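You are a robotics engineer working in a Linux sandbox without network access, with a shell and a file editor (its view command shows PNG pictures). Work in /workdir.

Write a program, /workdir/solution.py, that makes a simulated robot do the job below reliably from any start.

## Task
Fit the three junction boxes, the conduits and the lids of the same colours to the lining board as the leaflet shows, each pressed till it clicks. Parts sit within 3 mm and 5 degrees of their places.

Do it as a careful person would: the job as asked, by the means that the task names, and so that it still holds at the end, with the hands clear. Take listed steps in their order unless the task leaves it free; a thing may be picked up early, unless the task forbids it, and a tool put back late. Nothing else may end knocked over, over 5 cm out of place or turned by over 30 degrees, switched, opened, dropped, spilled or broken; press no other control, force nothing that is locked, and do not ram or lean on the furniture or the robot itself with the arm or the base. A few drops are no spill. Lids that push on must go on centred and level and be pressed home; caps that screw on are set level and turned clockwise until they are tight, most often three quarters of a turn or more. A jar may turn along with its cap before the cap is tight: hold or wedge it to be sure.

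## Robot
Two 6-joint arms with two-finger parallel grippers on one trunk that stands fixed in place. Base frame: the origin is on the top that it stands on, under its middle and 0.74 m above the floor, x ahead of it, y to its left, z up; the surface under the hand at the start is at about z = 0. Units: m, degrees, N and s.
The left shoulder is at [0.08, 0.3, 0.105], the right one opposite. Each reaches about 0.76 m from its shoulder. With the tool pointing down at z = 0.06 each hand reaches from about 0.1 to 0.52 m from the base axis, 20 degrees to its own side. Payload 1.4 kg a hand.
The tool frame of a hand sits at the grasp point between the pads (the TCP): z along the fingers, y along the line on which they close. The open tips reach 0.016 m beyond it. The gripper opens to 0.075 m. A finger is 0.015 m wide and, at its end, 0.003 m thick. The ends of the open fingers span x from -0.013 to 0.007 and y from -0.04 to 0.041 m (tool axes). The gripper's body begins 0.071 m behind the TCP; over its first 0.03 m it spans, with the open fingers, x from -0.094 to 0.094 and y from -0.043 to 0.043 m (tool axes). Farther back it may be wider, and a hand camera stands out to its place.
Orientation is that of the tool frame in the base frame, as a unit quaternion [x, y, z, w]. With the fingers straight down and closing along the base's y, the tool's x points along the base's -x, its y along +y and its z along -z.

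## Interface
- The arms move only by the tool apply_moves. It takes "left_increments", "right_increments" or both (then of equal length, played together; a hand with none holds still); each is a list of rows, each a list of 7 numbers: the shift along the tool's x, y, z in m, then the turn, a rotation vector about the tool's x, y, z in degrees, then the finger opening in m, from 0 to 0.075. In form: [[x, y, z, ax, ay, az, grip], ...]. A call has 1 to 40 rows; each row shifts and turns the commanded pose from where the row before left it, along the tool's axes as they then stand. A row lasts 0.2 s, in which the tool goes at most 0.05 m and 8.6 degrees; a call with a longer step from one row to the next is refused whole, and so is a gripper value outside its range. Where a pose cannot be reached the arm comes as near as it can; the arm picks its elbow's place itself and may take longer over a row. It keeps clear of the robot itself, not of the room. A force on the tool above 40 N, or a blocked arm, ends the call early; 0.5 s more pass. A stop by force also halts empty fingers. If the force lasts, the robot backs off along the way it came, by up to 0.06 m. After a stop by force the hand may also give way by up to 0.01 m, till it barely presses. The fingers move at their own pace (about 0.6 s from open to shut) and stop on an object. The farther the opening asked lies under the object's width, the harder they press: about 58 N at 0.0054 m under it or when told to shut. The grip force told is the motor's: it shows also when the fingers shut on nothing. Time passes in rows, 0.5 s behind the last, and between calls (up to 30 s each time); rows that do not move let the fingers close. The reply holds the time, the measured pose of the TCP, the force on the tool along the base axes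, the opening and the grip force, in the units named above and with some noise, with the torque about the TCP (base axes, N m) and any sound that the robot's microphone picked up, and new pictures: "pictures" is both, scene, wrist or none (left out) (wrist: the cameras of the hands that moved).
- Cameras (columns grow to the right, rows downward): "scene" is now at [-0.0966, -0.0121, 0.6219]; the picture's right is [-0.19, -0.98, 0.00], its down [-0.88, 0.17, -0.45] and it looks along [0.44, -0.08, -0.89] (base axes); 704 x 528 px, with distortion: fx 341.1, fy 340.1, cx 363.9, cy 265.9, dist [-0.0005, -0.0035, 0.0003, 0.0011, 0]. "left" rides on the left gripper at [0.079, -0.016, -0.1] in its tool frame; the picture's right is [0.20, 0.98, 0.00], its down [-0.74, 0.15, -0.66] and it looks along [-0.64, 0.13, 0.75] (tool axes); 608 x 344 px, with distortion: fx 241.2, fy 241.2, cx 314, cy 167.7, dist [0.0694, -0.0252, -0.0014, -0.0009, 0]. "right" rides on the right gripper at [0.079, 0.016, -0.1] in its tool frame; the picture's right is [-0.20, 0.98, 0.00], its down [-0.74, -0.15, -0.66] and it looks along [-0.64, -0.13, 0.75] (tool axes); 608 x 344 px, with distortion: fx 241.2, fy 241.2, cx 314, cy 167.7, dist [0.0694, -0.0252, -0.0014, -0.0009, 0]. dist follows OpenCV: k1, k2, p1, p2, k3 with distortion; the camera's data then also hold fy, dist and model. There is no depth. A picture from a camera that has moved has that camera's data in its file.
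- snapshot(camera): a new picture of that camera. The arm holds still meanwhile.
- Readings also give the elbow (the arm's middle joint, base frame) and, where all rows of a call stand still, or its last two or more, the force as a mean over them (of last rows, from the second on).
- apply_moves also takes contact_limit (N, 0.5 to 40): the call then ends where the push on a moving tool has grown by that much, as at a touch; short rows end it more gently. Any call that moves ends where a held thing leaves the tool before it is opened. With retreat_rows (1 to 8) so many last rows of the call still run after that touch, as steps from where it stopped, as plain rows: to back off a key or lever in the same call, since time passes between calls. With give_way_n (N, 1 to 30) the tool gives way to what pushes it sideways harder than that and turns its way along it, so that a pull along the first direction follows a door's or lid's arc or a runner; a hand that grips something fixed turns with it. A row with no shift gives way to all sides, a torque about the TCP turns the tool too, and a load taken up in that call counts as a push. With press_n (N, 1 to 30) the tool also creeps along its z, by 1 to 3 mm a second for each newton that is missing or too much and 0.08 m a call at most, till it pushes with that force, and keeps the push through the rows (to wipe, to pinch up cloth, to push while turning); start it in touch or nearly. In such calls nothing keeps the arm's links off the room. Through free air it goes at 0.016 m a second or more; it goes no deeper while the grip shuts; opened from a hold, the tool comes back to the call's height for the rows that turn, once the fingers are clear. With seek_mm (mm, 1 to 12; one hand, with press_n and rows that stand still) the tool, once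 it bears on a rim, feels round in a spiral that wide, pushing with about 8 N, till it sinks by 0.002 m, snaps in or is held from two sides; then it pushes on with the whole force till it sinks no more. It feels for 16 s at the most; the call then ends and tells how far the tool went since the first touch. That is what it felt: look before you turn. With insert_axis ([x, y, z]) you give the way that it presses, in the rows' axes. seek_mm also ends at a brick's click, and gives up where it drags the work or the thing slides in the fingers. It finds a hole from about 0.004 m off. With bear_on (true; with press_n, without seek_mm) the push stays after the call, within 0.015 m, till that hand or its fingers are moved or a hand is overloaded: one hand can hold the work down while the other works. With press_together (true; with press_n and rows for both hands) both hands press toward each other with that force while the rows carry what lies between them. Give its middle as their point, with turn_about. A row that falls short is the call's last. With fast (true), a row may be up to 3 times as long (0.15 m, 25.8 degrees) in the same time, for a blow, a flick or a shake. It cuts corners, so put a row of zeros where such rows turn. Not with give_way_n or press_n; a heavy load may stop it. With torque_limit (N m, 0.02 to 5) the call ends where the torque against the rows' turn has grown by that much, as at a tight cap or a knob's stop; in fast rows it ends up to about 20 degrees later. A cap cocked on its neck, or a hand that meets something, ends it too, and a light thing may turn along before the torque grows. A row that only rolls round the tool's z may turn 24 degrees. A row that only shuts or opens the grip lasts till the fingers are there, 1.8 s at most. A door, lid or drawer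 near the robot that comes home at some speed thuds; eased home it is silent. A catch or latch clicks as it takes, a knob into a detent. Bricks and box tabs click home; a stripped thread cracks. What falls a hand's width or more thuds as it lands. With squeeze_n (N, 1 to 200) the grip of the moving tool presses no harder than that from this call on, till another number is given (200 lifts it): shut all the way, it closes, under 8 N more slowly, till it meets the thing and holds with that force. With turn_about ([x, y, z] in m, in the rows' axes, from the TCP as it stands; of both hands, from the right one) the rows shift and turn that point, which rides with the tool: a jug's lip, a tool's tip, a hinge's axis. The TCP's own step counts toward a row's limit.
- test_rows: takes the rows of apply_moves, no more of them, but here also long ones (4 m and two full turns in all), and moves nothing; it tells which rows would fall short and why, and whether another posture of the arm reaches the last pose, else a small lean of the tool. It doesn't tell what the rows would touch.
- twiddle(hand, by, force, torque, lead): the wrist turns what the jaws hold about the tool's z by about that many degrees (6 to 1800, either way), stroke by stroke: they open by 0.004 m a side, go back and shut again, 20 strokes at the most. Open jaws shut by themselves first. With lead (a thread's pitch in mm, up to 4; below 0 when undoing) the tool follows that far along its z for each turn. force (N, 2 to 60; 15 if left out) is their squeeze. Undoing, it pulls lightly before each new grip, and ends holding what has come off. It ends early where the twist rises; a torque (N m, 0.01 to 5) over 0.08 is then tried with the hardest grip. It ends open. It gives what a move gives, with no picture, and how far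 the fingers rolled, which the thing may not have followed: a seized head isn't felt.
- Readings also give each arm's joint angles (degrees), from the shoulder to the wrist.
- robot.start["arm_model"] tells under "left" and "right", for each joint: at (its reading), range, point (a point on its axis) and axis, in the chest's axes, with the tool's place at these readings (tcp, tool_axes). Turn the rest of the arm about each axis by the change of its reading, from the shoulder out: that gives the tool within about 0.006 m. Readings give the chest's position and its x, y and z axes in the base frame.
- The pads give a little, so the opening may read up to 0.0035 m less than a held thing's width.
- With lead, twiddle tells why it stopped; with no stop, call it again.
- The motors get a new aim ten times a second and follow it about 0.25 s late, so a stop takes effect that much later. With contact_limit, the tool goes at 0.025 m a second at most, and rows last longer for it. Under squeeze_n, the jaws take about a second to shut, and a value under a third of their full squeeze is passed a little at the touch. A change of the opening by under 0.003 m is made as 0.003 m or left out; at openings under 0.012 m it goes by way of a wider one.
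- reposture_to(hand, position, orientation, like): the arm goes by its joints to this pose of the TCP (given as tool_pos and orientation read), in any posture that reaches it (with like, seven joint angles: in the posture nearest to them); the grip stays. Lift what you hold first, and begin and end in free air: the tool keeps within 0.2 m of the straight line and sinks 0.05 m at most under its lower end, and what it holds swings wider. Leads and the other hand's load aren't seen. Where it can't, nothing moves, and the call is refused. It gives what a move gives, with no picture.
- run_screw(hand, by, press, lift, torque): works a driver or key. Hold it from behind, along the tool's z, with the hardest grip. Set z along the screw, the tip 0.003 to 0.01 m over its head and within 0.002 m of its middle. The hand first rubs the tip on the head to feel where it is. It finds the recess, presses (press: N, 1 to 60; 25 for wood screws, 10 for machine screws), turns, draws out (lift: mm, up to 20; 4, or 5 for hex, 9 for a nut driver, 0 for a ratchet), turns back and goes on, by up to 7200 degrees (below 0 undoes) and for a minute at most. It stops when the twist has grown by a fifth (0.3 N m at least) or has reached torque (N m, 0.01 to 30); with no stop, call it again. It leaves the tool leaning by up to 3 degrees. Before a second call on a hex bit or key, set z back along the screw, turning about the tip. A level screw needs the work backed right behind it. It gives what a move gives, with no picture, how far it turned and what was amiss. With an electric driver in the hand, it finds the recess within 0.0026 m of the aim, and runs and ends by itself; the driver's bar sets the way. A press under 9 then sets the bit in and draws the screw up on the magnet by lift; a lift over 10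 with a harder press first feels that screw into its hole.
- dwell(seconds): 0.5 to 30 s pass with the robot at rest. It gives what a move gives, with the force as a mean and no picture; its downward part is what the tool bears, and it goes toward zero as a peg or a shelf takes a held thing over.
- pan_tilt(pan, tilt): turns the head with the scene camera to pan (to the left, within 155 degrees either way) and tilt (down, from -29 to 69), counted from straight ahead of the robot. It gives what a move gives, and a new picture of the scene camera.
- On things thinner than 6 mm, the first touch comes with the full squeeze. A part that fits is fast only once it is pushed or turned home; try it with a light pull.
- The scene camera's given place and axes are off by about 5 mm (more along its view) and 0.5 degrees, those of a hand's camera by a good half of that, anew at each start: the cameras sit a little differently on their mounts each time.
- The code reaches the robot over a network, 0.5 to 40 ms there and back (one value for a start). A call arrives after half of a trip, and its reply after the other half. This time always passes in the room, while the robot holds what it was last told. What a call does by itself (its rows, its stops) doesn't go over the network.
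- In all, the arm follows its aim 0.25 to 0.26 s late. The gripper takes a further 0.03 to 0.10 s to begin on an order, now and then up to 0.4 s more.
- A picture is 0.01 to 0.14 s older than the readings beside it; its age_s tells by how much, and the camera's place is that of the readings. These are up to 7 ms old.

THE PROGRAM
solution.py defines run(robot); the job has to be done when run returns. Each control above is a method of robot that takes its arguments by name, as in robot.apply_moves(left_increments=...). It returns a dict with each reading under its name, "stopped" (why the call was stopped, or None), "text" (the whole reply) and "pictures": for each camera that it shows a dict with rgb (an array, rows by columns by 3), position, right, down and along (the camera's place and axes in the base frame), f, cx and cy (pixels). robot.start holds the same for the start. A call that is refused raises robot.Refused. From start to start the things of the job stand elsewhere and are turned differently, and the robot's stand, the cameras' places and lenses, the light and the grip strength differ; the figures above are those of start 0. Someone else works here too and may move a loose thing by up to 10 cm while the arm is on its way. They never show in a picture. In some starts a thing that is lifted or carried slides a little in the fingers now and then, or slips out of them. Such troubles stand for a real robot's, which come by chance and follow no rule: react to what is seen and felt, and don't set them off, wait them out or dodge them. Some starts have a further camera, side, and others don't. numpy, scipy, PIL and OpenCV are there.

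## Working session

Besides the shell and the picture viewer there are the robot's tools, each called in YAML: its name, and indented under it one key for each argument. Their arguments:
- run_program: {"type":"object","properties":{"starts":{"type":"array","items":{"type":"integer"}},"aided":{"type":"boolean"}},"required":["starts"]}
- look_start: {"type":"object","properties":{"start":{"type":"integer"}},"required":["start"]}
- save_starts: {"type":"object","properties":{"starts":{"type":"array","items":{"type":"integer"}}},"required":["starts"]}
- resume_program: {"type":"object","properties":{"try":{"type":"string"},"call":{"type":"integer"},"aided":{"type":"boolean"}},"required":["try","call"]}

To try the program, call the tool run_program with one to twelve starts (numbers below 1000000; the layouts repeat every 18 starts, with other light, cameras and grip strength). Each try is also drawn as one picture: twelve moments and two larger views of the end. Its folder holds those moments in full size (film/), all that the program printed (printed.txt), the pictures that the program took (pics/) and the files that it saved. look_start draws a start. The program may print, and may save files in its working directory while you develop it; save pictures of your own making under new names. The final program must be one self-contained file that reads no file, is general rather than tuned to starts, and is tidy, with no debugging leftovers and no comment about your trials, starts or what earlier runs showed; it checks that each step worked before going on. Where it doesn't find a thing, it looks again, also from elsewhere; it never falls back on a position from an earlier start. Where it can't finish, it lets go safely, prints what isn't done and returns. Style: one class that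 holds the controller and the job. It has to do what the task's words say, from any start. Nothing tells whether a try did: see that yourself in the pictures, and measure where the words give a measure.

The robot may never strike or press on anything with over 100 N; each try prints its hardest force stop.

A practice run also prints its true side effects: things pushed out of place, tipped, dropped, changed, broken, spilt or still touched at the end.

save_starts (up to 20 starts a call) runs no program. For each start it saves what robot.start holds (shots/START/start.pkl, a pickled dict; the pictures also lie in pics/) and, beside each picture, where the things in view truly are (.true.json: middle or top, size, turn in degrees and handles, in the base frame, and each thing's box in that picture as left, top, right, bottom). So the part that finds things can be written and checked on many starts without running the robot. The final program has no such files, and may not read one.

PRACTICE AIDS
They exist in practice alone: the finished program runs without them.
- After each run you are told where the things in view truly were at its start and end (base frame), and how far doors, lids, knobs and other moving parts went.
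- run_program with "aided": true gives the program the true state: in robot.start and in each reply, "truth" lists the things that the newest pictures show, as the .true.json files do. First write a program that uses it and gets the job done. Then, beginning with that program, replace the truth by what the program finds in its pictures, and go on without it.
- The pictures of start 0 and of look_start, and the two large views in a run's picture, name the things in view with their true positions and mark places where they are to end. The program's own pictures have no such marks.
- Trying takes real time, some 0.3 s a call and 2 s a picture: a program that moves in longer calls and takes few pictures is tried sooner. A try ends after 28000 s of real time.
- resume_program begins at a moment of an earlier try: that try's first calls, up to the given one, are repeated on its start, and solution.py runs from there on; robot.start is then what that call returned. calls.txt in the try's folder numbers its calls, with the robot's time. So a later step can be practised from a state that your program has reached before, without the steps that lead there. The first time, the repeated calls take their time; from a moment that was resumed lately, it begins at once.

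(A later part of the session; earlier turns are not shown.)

View /workdir/view/a.png

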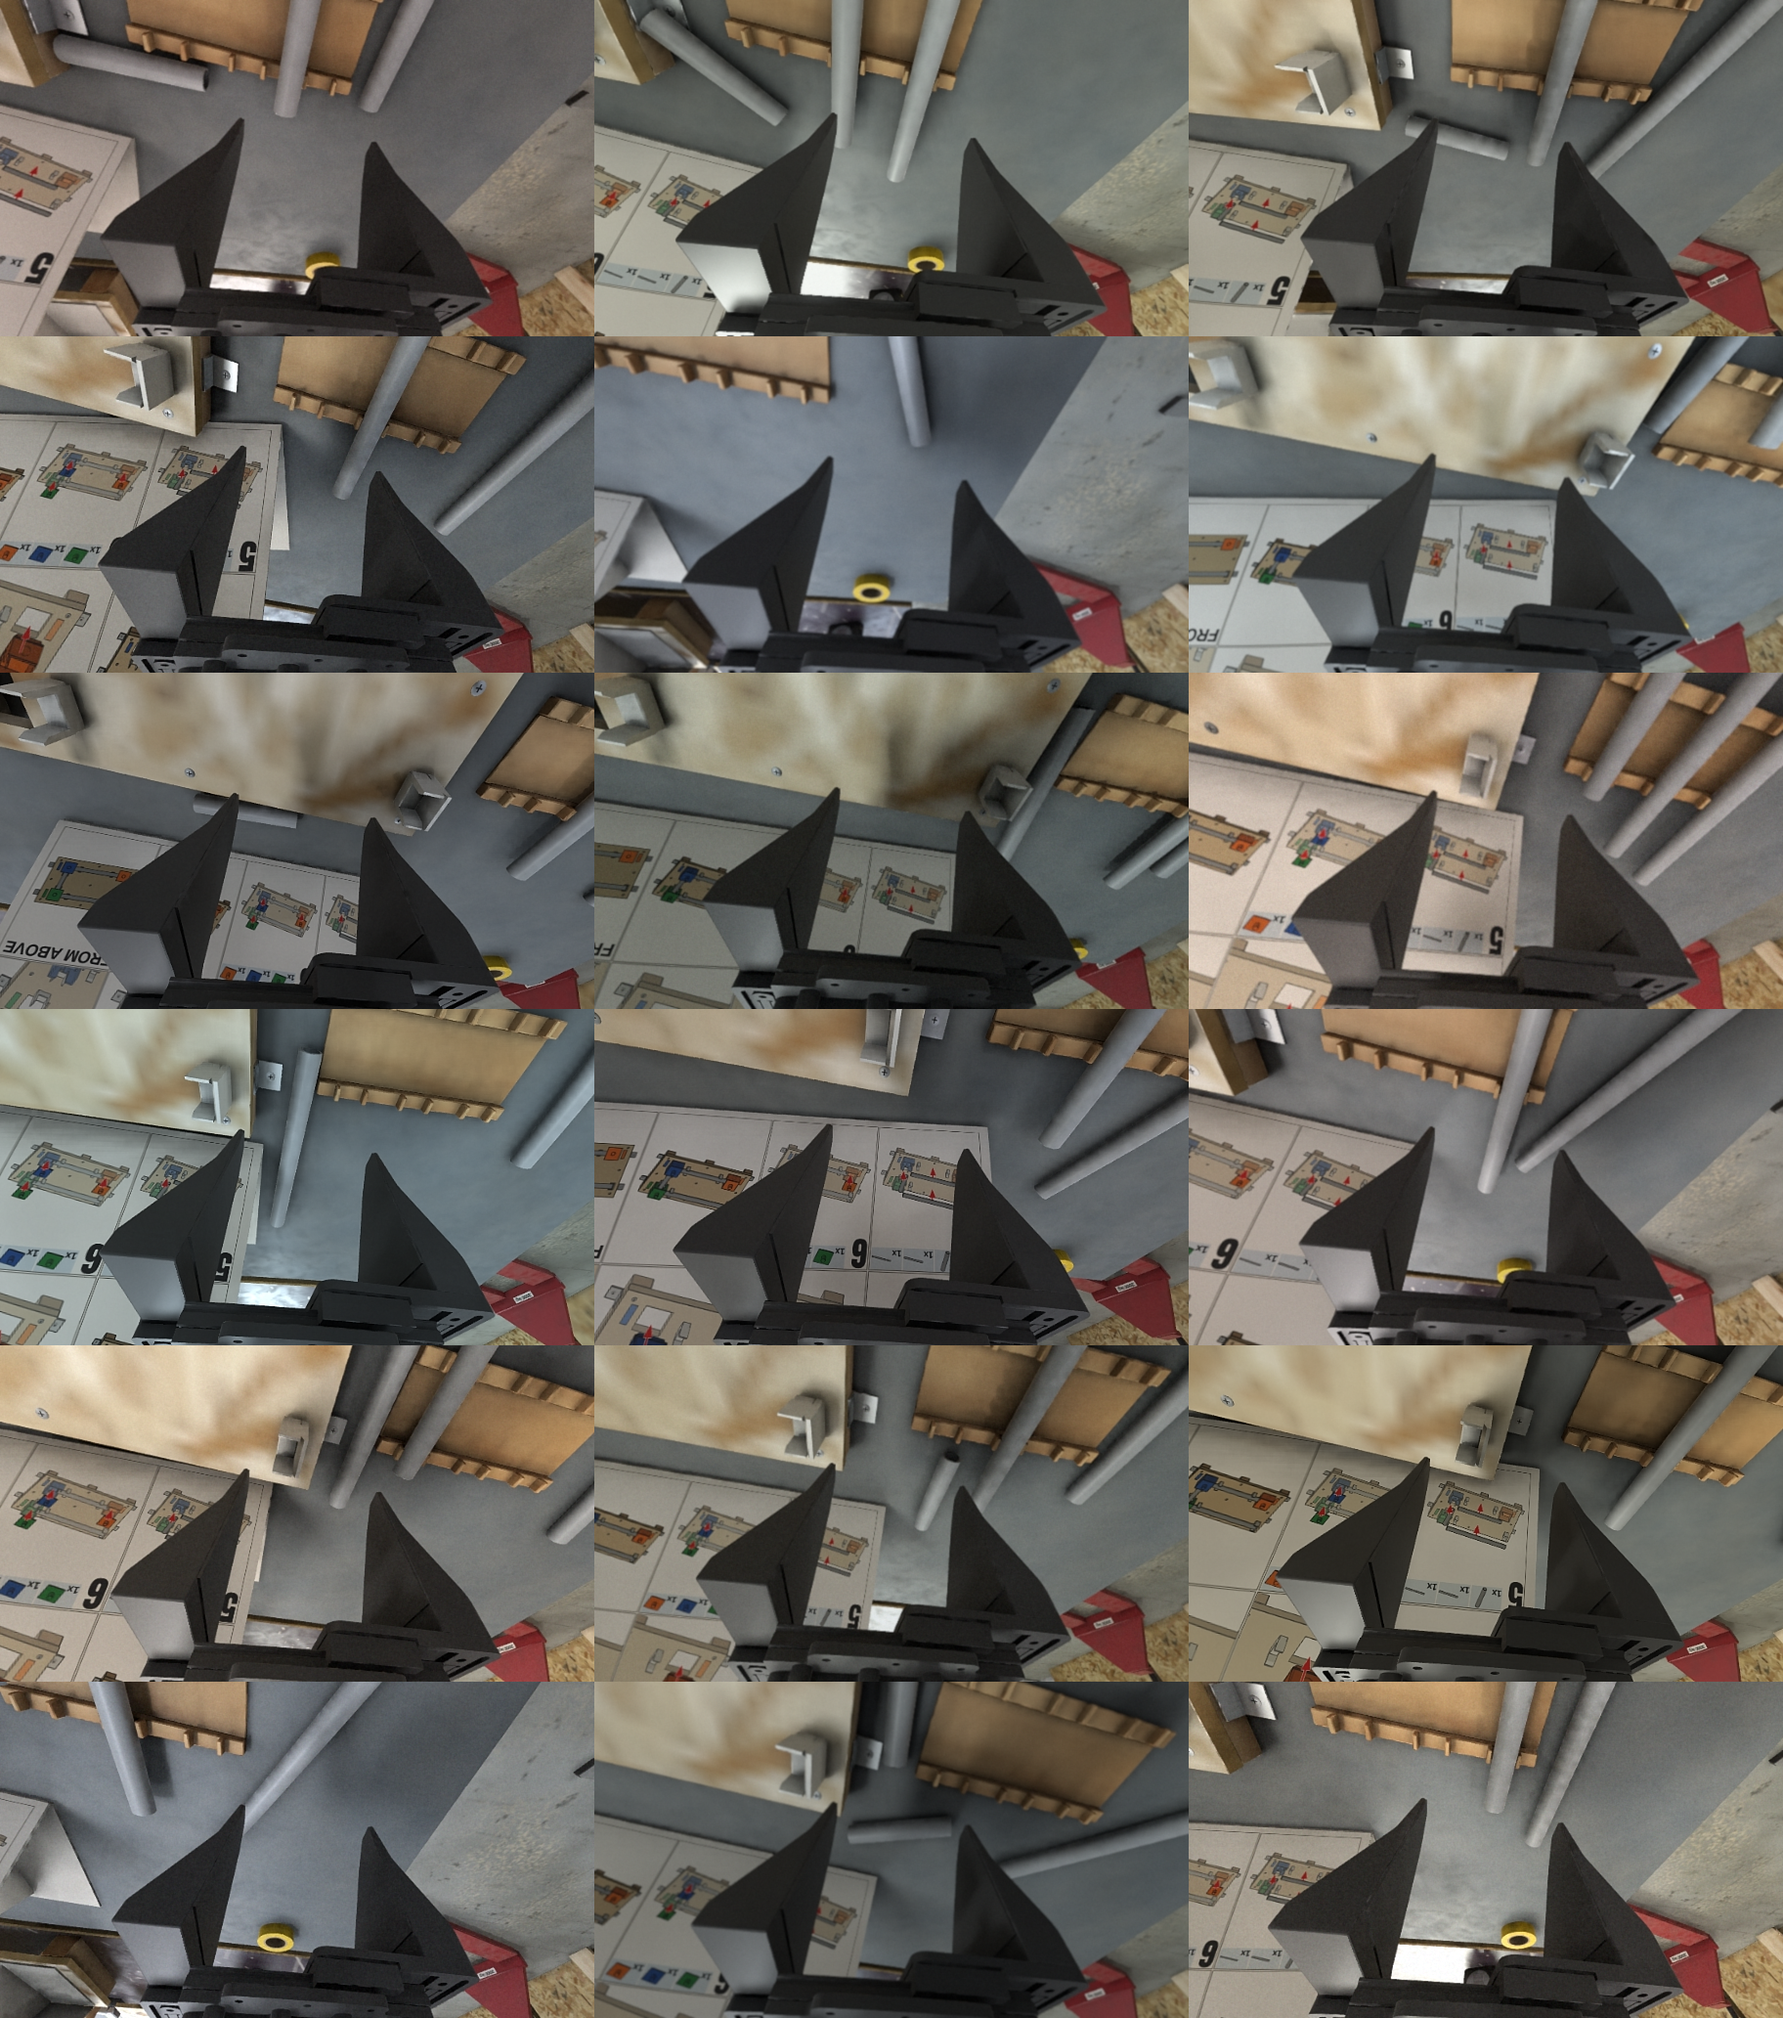

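View /workdir/view/b.png

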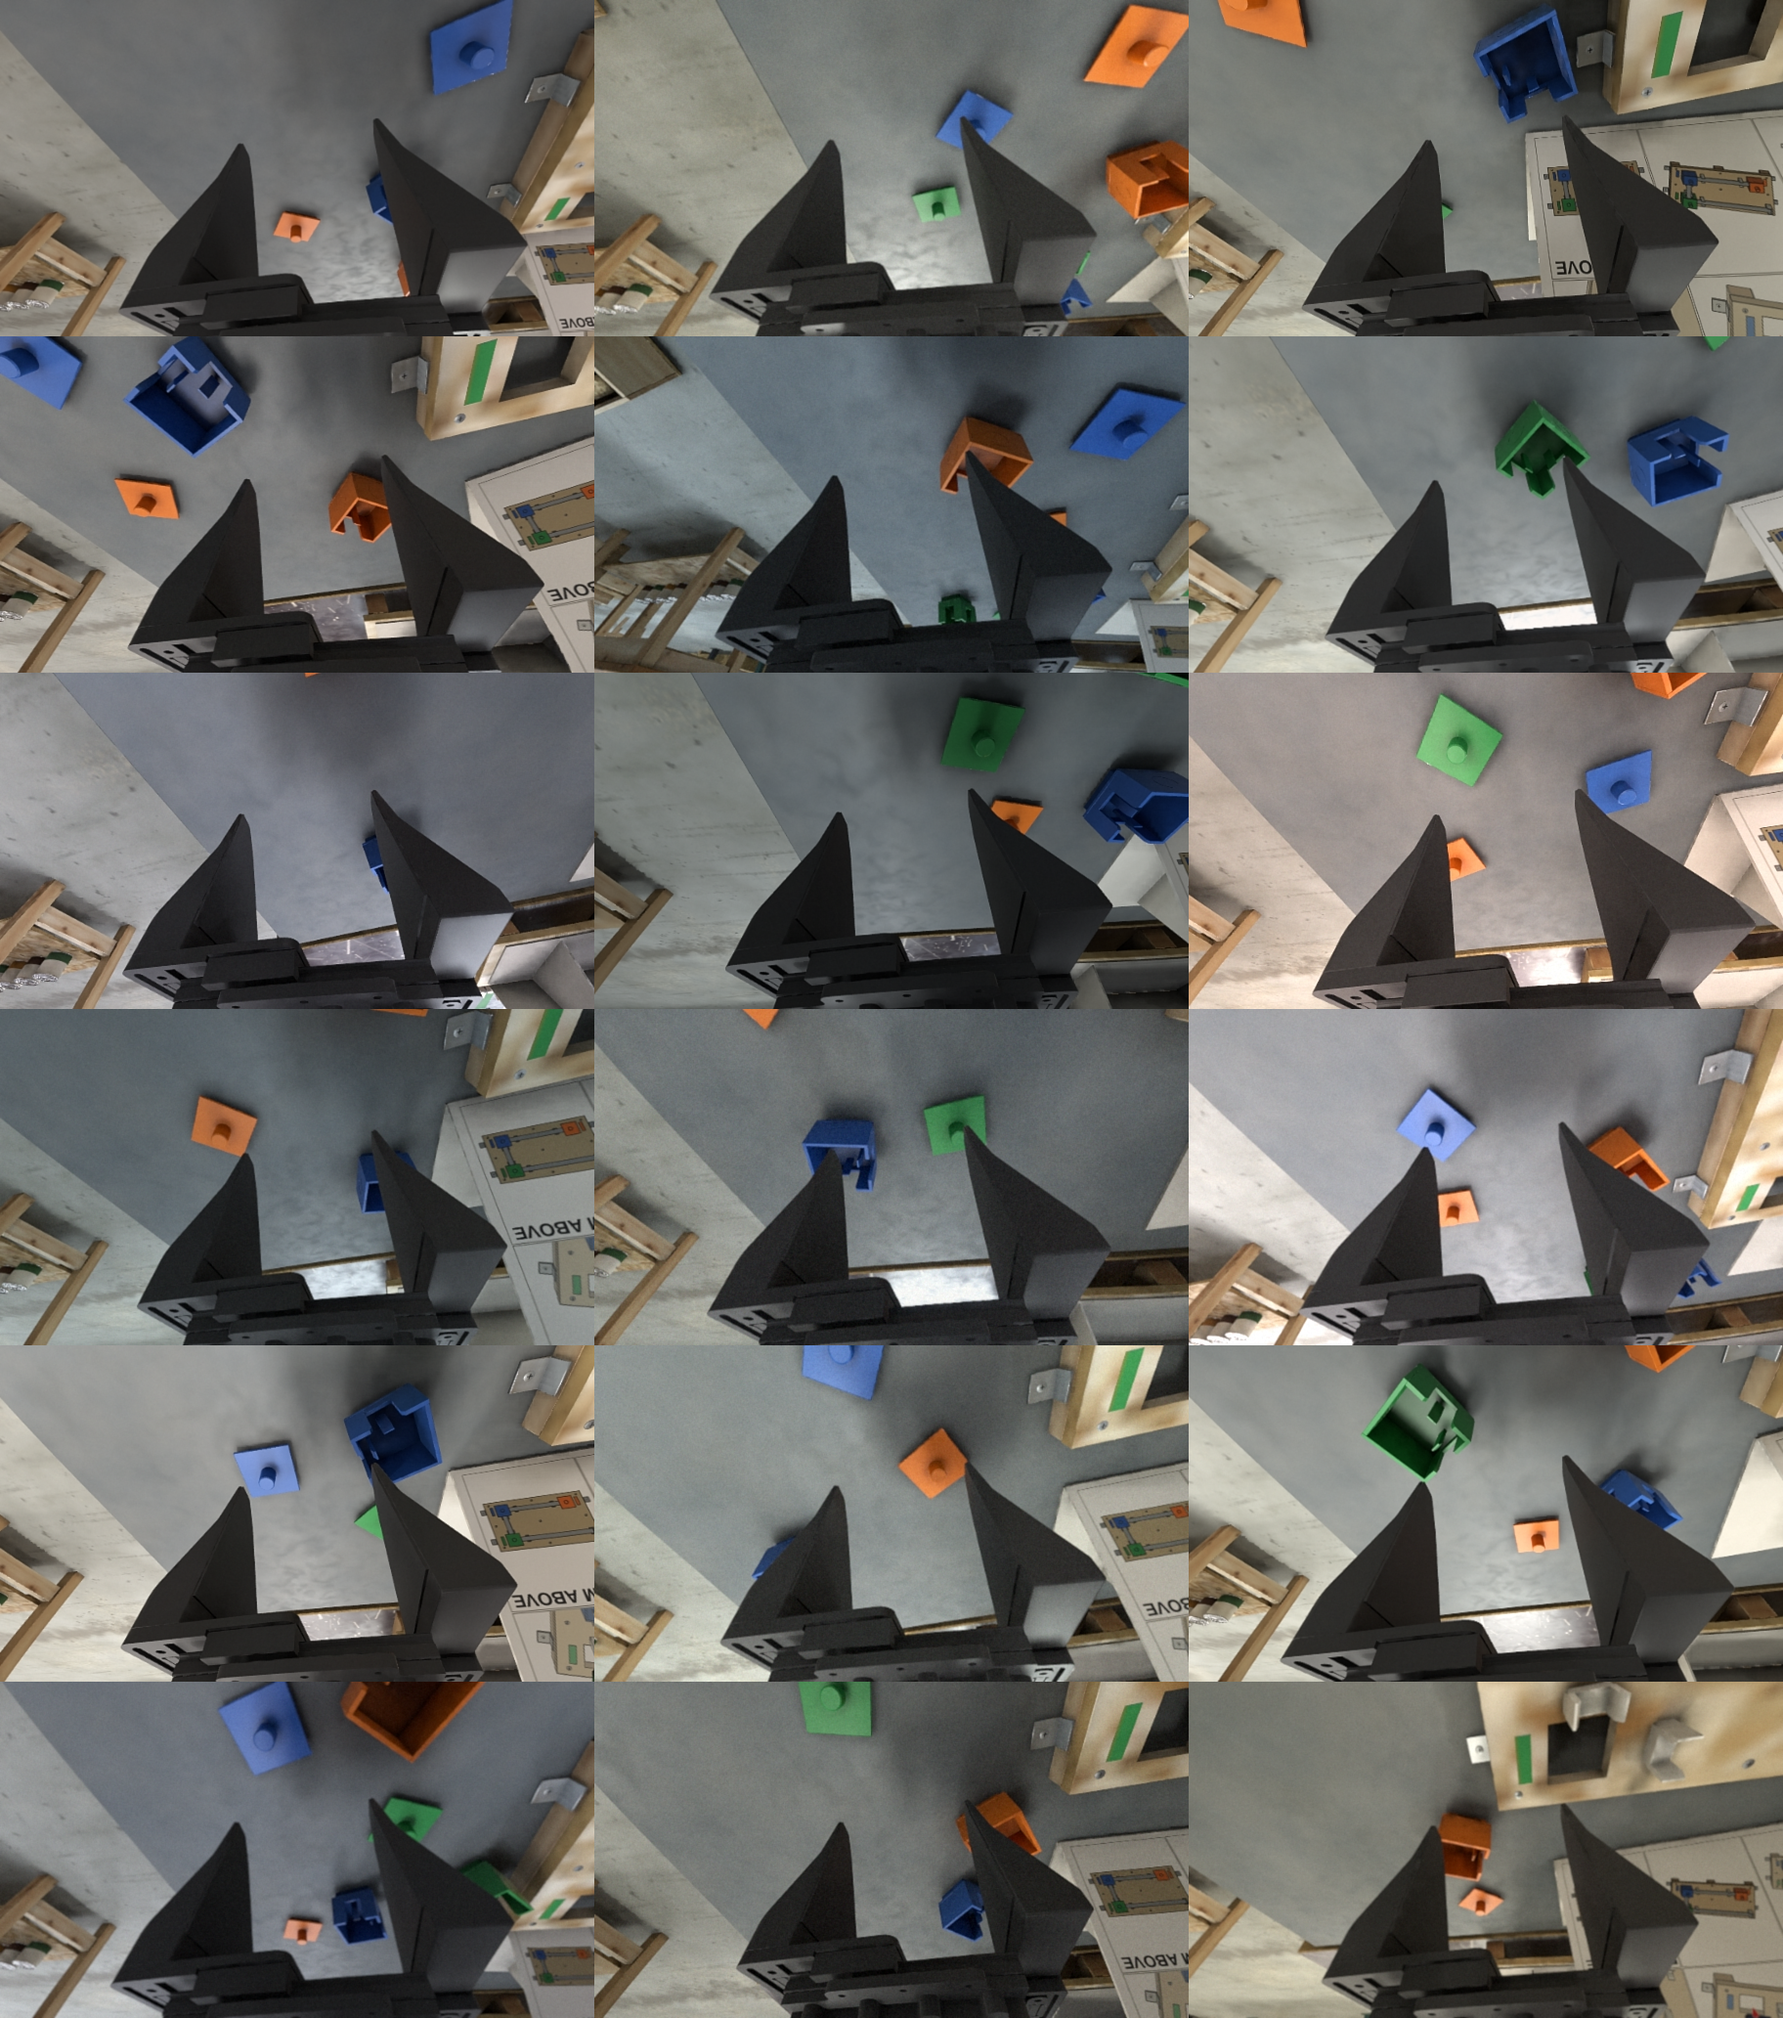

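```bash
mkdir -p /workdir/dev && cd /workdir/dev && cat > kin0.py <<'EOF'
import numpy as np, pickle
from scipy.spatial.transform import Rotation as Rot
np.set_printoptions(precision=4,suppress=True,linewidth=150)
def fk(m,q):
    T=np.eye(4)
    for i in range(7):
        a=np.array(m['axis'][i],float)
        if not a.any(): continue
        a/=np.linalg.norm(a)
        R=Rot.from_rotvec(a*np.radians(q[i]-m['at'][i])).as_matrix(); p=np.array(m['point'][i])
        E=np.eye(4);E[:3,:3]=R;E[:3,3]=p-R@p
        T=T@E
    T0=np.eye(4);T0[:3,:3]=np.array(m['tool_axes']).T;T0[:3,3]=m['tcp']
    T=T@T0;T[2,3]+=0.105
    return T
def pts(m,q):
    T=np.eye(4);out=[]
    for i in range(7):
        a=np.array(m['axis'][i],float)
        if not a.any(): continue
        a/=np.linalg.norm(a)
        p=np.array(m['point'][i]);out.append((T[:3,:3]@p+T[:3,3],T[:3,:3]@a))
        R=Rot.from_rotvec(a*np.radians(q[i]-m['at'][i])).as_matrix()
        E=np.eye(4);E[:3,:3]=R;E[:3,3]=p-R@p
        T=T@E
    return out
if __name__=='__main__':
  for s in (0,4):
    d=pickle.load(open(f'../shots/{s}/start.pkl','rb'))
    for h in ('left','right'):
        m=d['arm_model'][h]
        q=[0,0,0,90,90,90,0]
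        print(h);print(fk(m,q))
        for p,a in pts(m,q): print(p,a)
        print(fk(m,d[h+'_joint angles'])[:3,3],d[h+'_tool_pos'])
EOF
python3 kin0.py
cat > /workdir/solution.py <<'EOF'
import numpy as np, os, sys, time
def run(robot):
    print(os.getcwd(), os.listdir('.'), __file__)
    print([a for a in dir(robot) if not a.startswith('_')])
    print(robot.start.get('truth'))
    def show(r):
        print(r['text']); print({k:v for k,v in r.items() if k not in('pictures','text') and 'left' not in k and 'chest' not in k}); print('---')
    z=[0,0,0,0,0,0,0.075]
    show(robot.apply_moves(right_increments=[[0,0,-0.02,0,0,0,0.075]]*3,pictures='wrist'))
    for i in range(3):
        r=robot.apply_moves(right_increments=[z]*2,pictures='none'); print(r['t'],r['right_tool_pos'],r['right_orientation'],r['right_force'])
    for i in range(12):
        r=robot.apply_moves(right_increments=[[0,0.001 if i<8 else -0.001,0,0,0,0,0.075]],pictures='none'); print(r['t'],r['right_tool_pos'],r['right_joint angles'],r['right_force'])
    for i in range(12):
        r=robot.apply_moves(right_increments=[[0.001 if i<8 else -0.001,0,0,0,0,0,0.075]],pictures='none'); print(r['t'],r['right_tool_pos'],r['right_joint angles'],r['right_force'])
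    for i in range(12):
        r=robot.apply_moves(right_increments=[[0,0,0.001 if i<8 else -0.001,0,0,0,0.075]],pictures='none'); print(r['t'],r['right_tool_pos'],r['right_joint angles'],r['right_force'])
    print(robot.test_rows(right_increments=[[-0.1,0,0,0,0,0,0.075]]*5))
    r=robot.snapshot(camera='right'); print(r.keys(), r['text'])
    r=robot.pan_tilt(pan=0,tilt=60); print(r['text'])
EOF
```

```text
left
[[-1.      0.0001 -0.      0.281 ]
 [ 0.0002  1.     -0.0001  0.3   ]
 [-0.     -0.0001 -1.      0.1887]
 [ 0.      0.      0.      1.    ]]
[ 0.06    0.3    -0.0409] [ 0.  0. -1.]
[ 0.08  0.3  -0.  ] [0. 1. 0.]
[0.08  0.3   0.264] [0. 1. 0.]
[0.325  0.2999 0.324 ] [0. 1. 0.]
[0.3645 0.2999 0.2501] [ 1. -0. -0.]
[0.325  0.2999 0.2147] [0.     0.0001 1.    ]
[0.3986 0.2944 0.1159] [0.3988, 0.2945, 0.1162]
right
[[-1.     -0.     -0.0001  0.2809]
 [ 0.0001  1.      0.0001 -0.3   ]
 [ 0.0001  0.0001 -1.      0.1888]
 [ 0.      0.      0.      1.    ]]
[ 0.06   -0.3    -0.0409] [0. 0. 1.]
[ 0.08   -0.2999  0.    ] [-0.0001  1.      0.    ]
[ 0.08   -0.3     0.2641] [-0.0001  1.      0.    ]
[ 0.3251 -0.3     0.324 ] [-0.0001  1.      0.    ]
[ 0.3645 -0.3001  0.2501] [-1.     -0.0001  0.0001]
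[ 0.325  -0.3     0.2147] [-0.0001  0.0001 -1.    ]
[ 0.1939 -0.525   0.1201] [0.1937, -0.5251, 0.1202]
left
[[-1.     -0.0001  0.      0.281 ]
 [-0.      1.     -0.      0.3   ]
 [ 0.     -0.     -1.      0.1888]
 [ 0.      0.      0.      1.    ]]
[ 0.06    0.3    -0.0409] [ 0.  0. -1.]
[0.08 0.3  0.  ] [-0.  1.  0.]
[0.08   0.3    0.2641] [-0.  1. -0.]
[0.325  0.3    0.3241] [-0.  1. -0.]
[0.3645 0.3    0.25  ] [ 1.  0. -0.]
[0.325  0.3    0.2148] [-0.  0.  1.]
[0.3988 0.2951 0.1255] [0.3986, 0.2955, 0.1253]
right
[[-1.     -0.      0.0001  0.2809]
 [ 0.      1.      0.     -0.3   ]
 [-0.0001  0.     -1.      0.1888]
 [ 0.      0.      0.      1.    ]]
[ 0.06   -0.3    -0.0409] [0. 0. 1.]
[ 0.08 -0.3   0.  ] [0. 1. 0.]
[ 0.08   -0.2999  0.264 ] [ 0.  1. -0.]
[ 0.3249 -0.2999  0.3241] [0. 1. 0.]
[ 0.3645 -0.3     0.25  ] [-1.      0.     -0.0001]
[ 0.3249 -0.3     0.2148] [ 0.0001  0.     -1.    ]
[ 0.0843 -0.6412  0.1275] [0.0842, -0.6414, 0.1275]
```

run_program:
  starts: [16]
  aided: true

```text
start 16: the program ran to its end; ended at 31 s after 43 calls; force stops 0; side effects: none; picture: runs/003_start16/film.png
truly, at the start (base frame, m): junction box middle [0.478, -0.208, 0.027], turned 27.0 degrees; box lid middle [0.232, -0.336, 0.014], turned 0.0 degrees; junction box middle [0.599, -0.234, 0.027], turned -42.0 degrees; box lid middle [0.289, -0.23, 0.014], turned 150.0 degrees; junction box middle [0.163, -0.093, 0.027], turned -47.0 degrees; box lid middle [0.335, -0.337, 0.014], turned -12.0 degrees; long conduit middle [0.4, 0.542, 0.01], turned -51.0 degrees; medium conduit middle [0.283, 0.271, 0.012], turned -173.0 degrees; short conduit middle [0.46, 0.306, 0.01], turned 21.0 degrees; leaflet middle [0.627, 0.084, 0.133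], turned -92.0 degrees; insulating tape middle [0.71, 0.55, 0.01], turned -90.0 degrees
truly, at the end (base frame, m): junction box middle [0.478, -0.208, 0.027], turned 27.0 degrees; box lid middle [0.232, -0.336, 0.014], turned 0.0 degrees; junction box middle [0.599, -0.234, 0.027], turned -42.0 degrees; box lid middle [0.289, -0.23, 0.014], turned 150.0 degrees; junction box middle [0.163, -0.093, 0.027], turned -47.0 degrees; box lid middle [0.335, -0.337, 0.014], turned -12.0 degrees; long conduit middle [0.4, 0.542, 0.01], turned -51.0 degrees; medium conduit middle [0.283, 0.271, 0.012], turned -173.0 degrees; short conduit middle [0.46, 0.306, 0.01], turned 21.0 degrees; leaflet middle [0.627, 0.084, 0.133], turned -92.0 degrees; insulating tape middle [0.71, 0.55, 0.01], turned -90.0 degrees
: joint 4 at its end (1 is at the shoulder); short by 0.081 m and 0.0 degrees; no clear posture reaches the last pose from here)', 'truth': [{'name': 'junction box', 'centre': [0.478, -0.208, 0.027], 'size': [0.056, 0.056, 0.053], 'yaw': 27.0, 'tilt': 0, 'foot_top_z': [0.0, 0.053]}, {'name': 'box lid', 'centre': [0.232, -0.336, 0.014], 'size': [0.056, 0.056, 0.028], 'yaw': 0.0, 'tilt': 0, 'foot_top_z': [0.0, 0.028]}, {'name': 'junction box', 'centre': [0.599, -0.234, 0.027], 'size': [0.056, 0.056, 0.053], 'yaw': -42.0, 'tilt': 0, 'foot_top_z': [0.0, 0.053]}, {'name': 'box lid', 'centre': [0.289, -0.23, 0.014], 'size': [0.056, 0.056, 0.028], 'yaw': 150.0, 'tilt': 0, 'foot_top_z': [0.0, 0.028]}, {'name': 'junction box', 'centre': [0.163, -0.093, 0.027], 'size': [0.056, 0.056, 0.053], 'yaw': -47.0, 'tilt': 0, 'foot_top_z': [0.0, 0.053]}, {'name': 'box lid', 'centre': [0.335, -0.337, 0.014], 'size': [0.056, 0.056, 0.028], 'yaw': -12.0, 'tilt': 0, 'foot_top_z': [0.0, 0.028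]}, {'name': 'long conduit', 'centre': [0.4, 0.542, 0.01], 'size': [0.292, 0.02, 0.02], 'yaw': -51.0, 'tilt': 0, 'foot_top_z': [0.0, 0.02]}, {'name': 'medium conduit', 'centre': [0.283, 0.271, 0.012], 'size': [0.224, 0.02, 0.02], 'yaw': -173.0, 'tilt': 11, 'foot_top_z': [-0.002, 0.027]}, {'name': 'short conduit', 'centre': [0.46, 0.306, 0.01], 'size': [0.02, 0.104, 0.02], 'yaw': 21.0, 'tilt': 0, 'foot_top_z': [0.0, 0.02]}, {'name': 'leaflet', 'centre': [0.627, 0.084, 0.133], 'size': [0.42, 0.193, 0.265], 'yaw': -92.0, 'tilt': 0, 'foot_top_z': [0.0, 0.265]}, {'name': 'insulating tape', 'centre': [0.71, 0.55, 0.01], 'size': [0.062, 0.062, 0.019], 'yaw': -90.0, 'tilt': 0, 'foot_top_z': [0.0, 0.019]}], 'pictures': {}}
dict_keys(['stopped', 'text', 'taken', 'truth', 'pictures']) taken
t: 31.2
left_tool_pos: [0.3989, 0.2944, 0.1087]
left_orientation: [-0.001, 1.0, -0.006, -0.001]
left_force: [0.0, 0.2, -0.1]
left_torque: [-0.02, 0.01, -0.01]
left_finger_gap: 0.0749
left_grip_force: 0.1
left_joint angles: [0.5, 24.9, 0.0, 77.8, 77.4, 89.3, 0.5]
left_elbow: [0.1908, 0.299, 0.3441]
right_tool_pos: [0.4035, -0.2912, 0.1415]
right_orientation: [0.003, 1.0, 0.005, 0.011]
right_force: [0.0, 0.3, -1.3]
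right_torque: [-0.02, -0.15, -0.02]
right_finger_gap: 0.0749
right_grip_force: 0.1
right_joint angles: [1.0, 25.4, 0.0, 69.4, 83.9, 89.5, 1.3]
right_elbow: [0.1931, -0.2979, 0.3442]
chest position: [0.0, -0.0, 0.1051]
chest axes: [[1.0, 0.0, 0.0], [0.0, 1.0, 0.0], [0.0, 0.0, 1.0]]
head pan, tilt: [0.0, 60.0]
```

```bash
cd /workdir/runs/003_start16; ls -R . | head -40; cut -c1-420 printed.txt | head -75; head -5 calls.txt
```

```text
.:
calls.txt
film
film.png
pics
printed.txt
solution.py

./film:
00_0s.png
01_5s.png
02_5s.png
03_10s.png
04_15s.png
05_15s.png
06_21s.png
07_21s.png
08_26s.png
09_31s.png
10_31s.png
11_31s.png

./pics:
000_left.json
000_left.png
000_right.json
000_right.png
000_scene.json
000_scene.png
001_right.json
001_right.png
047_right.json
047_right.png
048_scene.json
048_scene.png
/workdir/runs/003_start16 ['.link', 'solution.py', 'printed.txt', 'pics'] solution.py
['Refused', 'start']
[{'name': 'junction box', 'centre': [0.478, -0.208, 0.027], 'size': [0.056, 0.056, 0.053], 'yaw': 27.0, 'tilt': 0, 'foot_top_z': [0.0, 0.053]}, {'name': 'box lid', 'centre': [0.232, -0.336, 0.014], 'size': [0.056, 0.056, 0.028], 'yaw': 0.0, 'tilt': 0, 'foot_top_z': [0.0, 0.028]}, {'name': 'junction box', 'centre': [0.599, -0.234, 0.027], 'size': [0.056, 0.056, 0.053], 'yaw': -42.0, 'tilt': 0, 'foot_top_z': [0.0, 0.05
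t: 1.0
left_tool_pos: [0.3989, 0.2943, 0.1087]
left_orientation: [0.0, 1.0, -0.006, -0.001]
left_force: [0.1, -0.4, 0.4]
left_torque: [0.0, 0.0, 0.01]
left_finger_gap: 0.0749
left_grip_force: 0.1
left_joint angles: [0.5, 24.9, 0.0, 77.8, 77.4, 89.3, 0.6]
left_elbow: [0.1908, 0.299, 0.3441]
right_tool_pos: [0.4143, -0.2951, 0.1527]
right_orientation: [0.002, 0.999, 0.005, 0.038]
right_force: [-4.0, 0.4, -2.9]
right_torque: [-0.03, -0.31, 0.0]
right_finger_gap: 0.0749
right_grip_force: 0.1
right_joint angles: [0.5, 25.4, 0.0, 66.5, 83.8, 89.5, 0.7]
right_elbow: [0.193, -0.2991, 0.3439]
right hand out of reach, approached as far as the arm can: row 2 (row 2: joint 4 at its end (1 is at the shoulder); short by 0.011 m and 0.0 degrees)
right joints allow a turn about the tool's z of: [120.0, -120.0]
chest position: [0.0, -0.0, 0.1051]
chest axes: [[1.0, 0.0, 0.0], [0.0, 1.0, 0.0], [0.0, 0.0, 1.0]]
head pan, tilt: [5.5, 56.2]
{'stopped': None, 't': 1.0, 'right_tool_pos': [0.4143, -0.2951, 0.1527], 'right_orientation': [0.002, 0.999, 0.005, 0.038], 'right_force': [-4.0, 0.4, -2.9], 'right_torque': [-0.03, -0.31, 0.0], 'right_finger_gap': 0.0749, 'right_grip_force': 0.1, 'right_joint angles': [0.5, 25.4, 0.0, 66.5, 83.8, 89.5, 0.7], 'right_elbow': [0.193, -0.2991, 0.3439], 'right hand out of reach, approached as far as the arm can': 'row 2 
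---
1.9 [0.4144, -0.2951, 0.1528] [0.002, 0.999, 0.005, 0.038] [-3.9, -0.6, -2.9]
2.8 [0.4144, -0.2951, 0.1528] [0.002, 0.999, 0.005, 0.038] [-3.7, 0.1, -1.9]
3.8 [0.4145, -0.2951, 0.1528] [0.002, 0.999, 0.005, 0.038] [-3.2, 0.7, -2.3]
4.5 [0.4145, -0.2946, 0.1528] [0.6, 25.4, 0.0, 66.4, 83.8, 89.5, 0.8] [-5.0, -0.8, -3.7]
5.2 [0.4144, -0.2941, 0.1527] [0.6, 25.4, 0.0, 66.4, 83.8, 89.5, 0.8] [-3.7, -1.2, -3.6]
6.0 [0.4153, -0.2934, 0.1534] [0.7, 25.4, 0.0, 66.2, 83.8, 89.5, 0.8] [-5.2, -0.6, -3.3]
6.7 [0.4153, -0.2932, 0.1535] [0.7, 25.4, 0.0, 66.2, 83.8, 89.5, 0.8] [-4.5, -0.6, -2.3]
7.4 [0.4154, -0.2922, 0.1535] [0.9, 25.4, 0.0, 66.2, 83.8, 89.5, 1.0] [-2.7, -0.5, -2.2]
8.2 [0.4159, -0.2906, 0.1523] [1.1, 25.7, 0.0, 66.1, 83.8, 89.4, 1.2] [-5.1, -0.6, -4.1]
8.9 [0.416, -0.2899, 0.1524] [1.2, 25.7, 0.0, 66.1, 83.8, 89.4, 1.3] [-4.1, -0.6, -2.6]
9.6 [0.416, -0.2893, 0.1522] [1.3, 25.7, 0.0, 66.0, 83.8, 89.4, 1.4] [-3.9, 0.2, -2.9]
10.3 [0.4161, -0.2893, 0.1522] [1.3, 25.7, 0.0, 66.0, 83.8, 89.4, 1.4] [-4.6, -0.1, -3.0]
11.1 [0.4162, -0.2899, 0.1525] [1.2, 25.7, 0.0, 66.0, 83.8, 89.4, 1.3] [-2.2, -0.9, -1.3]
11.8 [0.4163, -0.2911, 0.1526] [1.0, 25.7, 0.0, 66.0, 83.8, 89.4, 1.3] [-1.4, 0.3, -2.1]
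12.5 [0.4163, -0.2915, 0.1526] [1.0, 25.7, 0.0, 66.0, 83.8, 89.5, 1.3] [-1.1, 0.5, -1.3]
13.3 [0.4164, -0.2916, 0.1528] [1.0, 25.7, 0.0, 65.9, 83.8, 89.5, 1.3] [-1.1, -0.3, -1.0]
14.0 [0.4163, -0.2914, 0.1529] [1.0, 25.7, 0.0, 65.9, 83.8, 89.5, 1.3] [1.6, -0.6, 0.7]
14.7 [0.4137, -0.2908, 0.1496] [1.0, 25.8, 0.0, 66.6, 83.9, 89.5, 1.3] [-1.9, 0.2, -2.4]
15.5 [0.4137, -0.2911, 0.1496] [1.0, 25.8, 0.0, 66.7, 83.9, 89.5, 1.3] [2.0, 0.3, 0.0]
16.2 [0.4118, -0.2913, 0.1485] [1.0, 25.7, 0.0, 67.1, 83.9, 89.5, 1.3] [7.2, 0.4, 2.3]
16.9 [0.4118, -0.2913, 0.1483] [1.0, 25.8, 0.0, 67.1, 83.9, 89.5, 1.3] [3.7, -0.2, 0.9]
17.7 [0.41, -0.2911, 0.1478] [1.0, 25.5, 0.0, 67.5, 84.0, 89.5, 1.3] [4.5, -0.3, 0.6]
18.4 [0.4091, -0.2914, 0.1476] [1.0, 25.4, 0.0, 67.8, 84.0, 89.5, 1.3] [3.8, -0.2, 0.2]
19.1 [0.409, -0.2914, 0.1475] [1.0, 25.4, 0.0, 67.8, 84.0, 89.5, 1.3] [3.5, 0.4, -0.2]
19.9 [0.409, -0.2914, 0.1474] [1.0, 25.4, 0.0, 67.8, 84.0, 89.5, 1.3] [1.1, -0.3, -0.1]
20.6 [0.409, -0.2913, 0.1473] [1.0, 25.4, 0.0, 67.9, 83.9, 89.5, 1.3] [-0.9, 0.1, -1.3]
21.3 [0.4091, -0.2912, 0.1473] [1.1, 25.4, 0.0, 67.9, 83.9, 89.5, 1.3] [-2.3, 0.2, -3.2]
22.0 [0.4092, -0.2911, 0.1473] [1.1, 25.4, 0.0, 67.9, 83.9, 89.5, 1.3] [-1.1, -0.2, -3.0]
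22.8 [0.4092, -0.2911, 0.1474] [1.1, 25.4, 0.0, 67.8, 83.9, 89.5, 1.3] [-0.2, 0.8, -2.3]
23.5 [0.4093, -0.2916, 0.1474] [1.0, 25.4, 0.0, 67.8, 83.9, 89.5, 1.3] [1.1, 0.3, -0.7]
24.2 [0.4093, -0.2914, 0.1473] [1.0, 25.4, 0.0, 67.8, 83.9, 89.5, 1.3] [2.3, 0.3, 0.1]
25.0 [0.4082, -0.291, 0.1465] [1.0, 25.4, 0.0, 68.1, 83.9, 89.5, 1.3] [2.4, 0.5, 0.4]
25.7 [0.4068, -0.2914, 0.145] [1.0, 25.4, 0.0, 68.5, 83.9, 89.5, 1.3] [5.0, 0.3, 1.2]
26.4 [0.4048, -0.2916, 0.1427] [0.9, 25.4, 0.0, 69.1, 83.9, 89.5, 1.3] [2.4, -0.3, 0.8]
27.2 [0.4037, -0.2914, 0.1412] [1.0, 25.4, 0.0, 69.4, 83.9, 89.5, 1.3] [3.2, 0.6, 0.7]
27.9 [0.4037, -0.2914, 0.1413] [1.0, 25.4, 0.0, 69.4, 83.9, 89.5, 1.3] [2.3, -0.6, 0.6]
28.6 [0.4036, -0.2914, 0.1413] [1.0, 25.4, 0.0, 69.4, 83.9, 89.5, 1.3] [0.8, -0.1, -0.4]
29.4 [0.4035, -0.2909, 0.1414] [1.1, 25.4, 0.0, 69.4, 83.9, 89.5, 1.3] [0.5, -0.3, -0.5]
30.1 [0.4035, -0.2911, 0.1414] [1.0, 25.4, 0.0, 69.4, 83.9, 89.5, 1.3] [0.1, -0.1, -1.5]
{'stopped': None, 'text': 'right hand would fall short: row 1, 2, 3, 4, 5 (row 1: joint 4 at its end (1 is at the shoulder); short by 0.081 m and 0.0 degrees; no clear posture reaches the last pose from here)', 'right hand would fall short': 'row 1, 2, 3, 4, 5 (row 1: joint 4 at its end (1 is at the shoulder); short by 0.081 m and 0.0 degrees; no clear posture reaches the last pose from here)', 'truth': [{'name': 'ju
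dict_keys(['stopped', 'text', 'taken', 'truth', 'pictures']) taken
t: 31.2
left_tool_pos: [0.3989, 0.2944, 0.1087]
left_orientation: [-0.001, 1.0, -0.006, -0.001]
left_force: [0.0, 0.2, -0.1]
left_torque: [-0.02, 0.01, -0.01]
left_finger_gap: 0.0749
left_grip_force: 0.1
1 1.0 s apply_moves
2 1.9 s apply_moves
3 2.8 s apply_moves
4 3.8 s apply_moves
5 4.5 s apply_moves
```

```bash
cd /workdir/dev && cat > base.py <<'EOF'
import numpy as np, cv2, pickle, time
from scipy.spatial.transform import Rotation as Rot
np.set_printoptions(precision=4,suppress=True,linewidth=170)
SIDE={'left':1.0,'right':-1.0}
def pose(R=None,p=(0,0,0)):
    T=np.eye(4)
    if R is not None: T[:3,:3]=R
    T[:3,3]=p
    return T
def inv(T):
    return pose(T[:3,:3].T,-T[:3,:3].T@T[:3,3])
def rot(v):
    return cv2.Rodrigues(np.asarray(v,float))[0]
def rx(d): return rot([np.radians(d),0,0])
def ry(d): return rot([0,np.radians(d),0])
def rz(d): return rot([0,0,np.radians(d)])
def rotvec(R): return Rot.from_matrix(R).as_rotvec()
def apply(T,P): return np.asarray(P)@T[:3,:3].T+T[:3,3]
DOWN=np.diag([-1.,1,-1])
UP,FORE,BEND=0.264,np.hypot(0.245,0.06),np.degrees(np.arctan2(0.06,0.245))
LO=np.array([-140,-80,8,-82,-80,-112.]);HI=np.array([140,110,168,82,80,112.])
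def frames(h,q):
    a,s,e,w,b,c=q
    T=pose(rz(a),(0.06,0.3*SIDE[h],0.105))
    S=T@pose(ry(s),(0.02,0,0)); E=S@pose(ry(e-90),(0,0,UP)); W=E@pose(ry(w-90),(0.245,0,0.06))
    B=W@pose(rx(b),(0,0,-0.074)); C=B@pose(rz(c))
    return S,E,W,B,C@pose(DOWN,(-0.044,0,-0.1663))
def fk(h,q): return frames(h,q)[-1]
def ik(h,T):
    z=T[:3,2]
    W=apply(T,(-0.044,0,-0.1663))-(0.06,0.3*SIDE[h],0.105)
    a=np.arctan2(W[1],W[0]); er=np.array([np.cos(a),np.sin(a),0]); et=np.array([-er[1],er[0],0])
    b=np.arcsin(np.clip(z@et,-1,1)); out=np.arctan2(z@er,-z[2])
    r=W@er-0.074*np.sin(out)-0.02; u=W[2]+0.074*np.cos(out)
    d=np.hypot(r,u); k=(UP**2+d*d-FORE**2)/(2*UP*d)
    if abs(k)>0.995: return None
    s=np.arctan2(r,u)-np.arccos(k)
    f=np.degrees(np.arctan2(r-UP*np.sin(s),u-UP*np.cos(s)))
    s=np.degrees(s); e=f+BEND-s; w=180-np.degrees(out)-s-e
    M=(rz(np.degrees(a))@ry(-np.degrees(out))@rx(np.degrees(b))).T@T[:3,:3]@DOWN
    return np.array([np.degrees(a),s,e,w,np.degrees(b),np.degrees(np.arctan2(M[1,0],M[0,0]))])
def slack(q): return -99 if q is None else float(np.minimum(q-LO,HI-q).min())
def joints(h,r):
    j=r[h+'_joint angles'];s=SIDE[h]
    return np.array([-s*j[0],j[1],j[3],j[4],s*(j[5]-90),s*j[6]])
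def cam_pose(p):
    R=np.array([p['right'],p['down'],p['along']]).T
    u,_,v=np.linalg.svd(R)
    return pose(u@v,p['position'])
class Ctl:
    def __init__(s,robot):
        s.robot=robot;s.r=robot.start;s.grip={h:0.075 for h in SIDE};s.shots=[]
        s.cmd={h:s.tool(h) for h in SIDE}
    def tool(s,h): return pose(Rot.from_quat(s.r[h+'_orientation']).as_matrix(),s.r[h+'_tool_pos'])
    def q(s,h): return joints(h,s.r)
    def play(s,h,poses,**kw):
        for i in range(0,len(poses),40):
            rows=[]
            for T in poses[i:i+40]:
                D=inv(s.cmd[h])@T;s.cmd[h]=T
                rows.append([*map(float,D[:3,3]),*map(float,np.degrees(rotvec(D[:3,:3]))),s.grip[h]])
            s.r=s.robot.apply_moves(**{h+'_increments':rows},pictures='none',**kw)
            ex={k:v for k,v in s.r.items() if k not in s.robot.start and k!='truth'}
            if ex or s.r['stopped']: print('   NOTE',s.r['stopped'],ex)
            if s.r['stopped']: break
        return s.r
    def jmove(s,h,q,step=0.035):
        q0=ik(h,s.cmd[h]);n=1
        while True:
            P=[fk(h,q0+(q-q0)*i/n) for i in range(n+1)]
            if all(np.linalg.norm(a[:3,3]-b[:3,3])<step and np.linalg.norm(rotvec(a[:3,:3].T@b[:3,:3]))<np.radians(8) for a,b in zip(P,P[1:])): break
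            n+=1
        return s.play(h,P[1:])
    def line(s,h,T,step=0.02,**kw):
        A=s.cmd[h];v=rotvec(A[:3,:3].T@T[:3,:3]);d=T[:3,3]-A[:3,3]
        n=int(max(np.linalg.norm(d)/step,np.degrees(np.linalg.norm(v))/7))+1
        return s.play(h,[pose(A[:3,:3]@rot(v*i/n),A[:3,3]+d*i/n) for i in range(1,n+1)],**kw)
    def snap(s,c,tag=''):
        r=s.robot.snapshot(camera=c);p=dict(r['pictures'][c]);p['cam']=c;p['tag']=tag;p['truth']=r.get('truth')
        p['read']={k:v for k,v in s.r.items() if k not in('pictures','truth')};p['cmd']=dict(s.cmd)
        s.shots.append(p);return p
    def save(s): pickle.dump(s.shots,open('shots.pkl','wb'))
EOF
cat > t1.py <<'EOF'
from base import *
import kin0
d=pickle.load(open('../shots/0/start.pkl','rb'))
rng=np.random.default_rng(0)
for h in SIDE:
    for i in range(3):
        j=list(np.array(d[h+'_joint angles'])+rng.uniform(-25,25,7))
        q=joints(h,{h+'_joint angles':j});T=fk(h,q)
        print(np.abs(T-kin0.fk(d['arm_model'][h],j)).max(), np.abs(ik(h,T)-q).max())
    T=fk(h,joints(h,d));print(inv(T)@cam_pose(d['pictures'][h]))
# reach map: max TCP height against radius for outward tilt
for tilt in (0,10,20,30,45,60):
    row=[]
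    for r in np.arange(0.1,0.72,0.05):
        zs=[z for z in np.arange(0,0.4,0.005) if slack(ik('left',pose(ry(-tilt)@DOWN,(0.06+r,0.3,z))))>0]
        row.append('%3d-%3d'%(min(zs)*1000,max(zs)*1000) if zs else '   -   ')
    print(tilt,' '.join(row))
print('  ',' '.join('%7.2f'%r for r in np.arange(0.1,0.72,0.05)))
EOF
python3 t1.py
```

```text
0.0001679262809916142 2.842170943040401e-14
0.0001569649646430138 7.105427357601002e-15
0.0001270637148134135 2.842170943040401e-14
[[ 0.2039 -0.7382 -0.643   0.0782]
 [ 0.979   0.1535  0.1343 -0.0161]
 [-0.0004 -0.6568  0.754  -0.1002]
 [ 0.      0.      0.      1.    ]]
9.811548807181492e-05 1.4210854715202004e-14
0.00011986149093901055 1.4210854715202004e-14
0.00011819717451100331 1.4210854715202004e-14
[[-0.2033 -0.7389 -0.6424  0.0799]
 [ 0.9791 -0.153  -0.1339  0.0157]
 [ 0.0007 -0.6563  0.7545 -0.1004]
 [ 0.      0.      0.      1.    ]]
0   0-120   0-140   0-150   0-150   0-140   0-120   0- 85   0- 30    -       -       -       -       -   
10   0-135   0-165   0-185   0-190   0-190   0-175   0-150   0-110   0- 35    -       -       -       -   
20   0-155   0-195   0-220   0-235   0-235   0-230   0-210   0-180   0-130   0- 20    -       -       -   
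30   0-185   0-230   0-260   0-280   0-285   0-280   0-265   0-240   0-195   0-125   0-  0    -       -   
45 105-245  20-300  15-335   0-350   0-360   0-360   0-350   0-325   0-285   0-235   0-165   0- 50    -   
60    -    145-385  65-395  55-395  15-395   0-395   0-395   0-395   0-365   0-325   0-275   0-200   0- 85
      0.10    0.15    0.20    0.25    0.30    0.35    0.40    0.45    0.50    0.55    0.60    0.65    0.70
```

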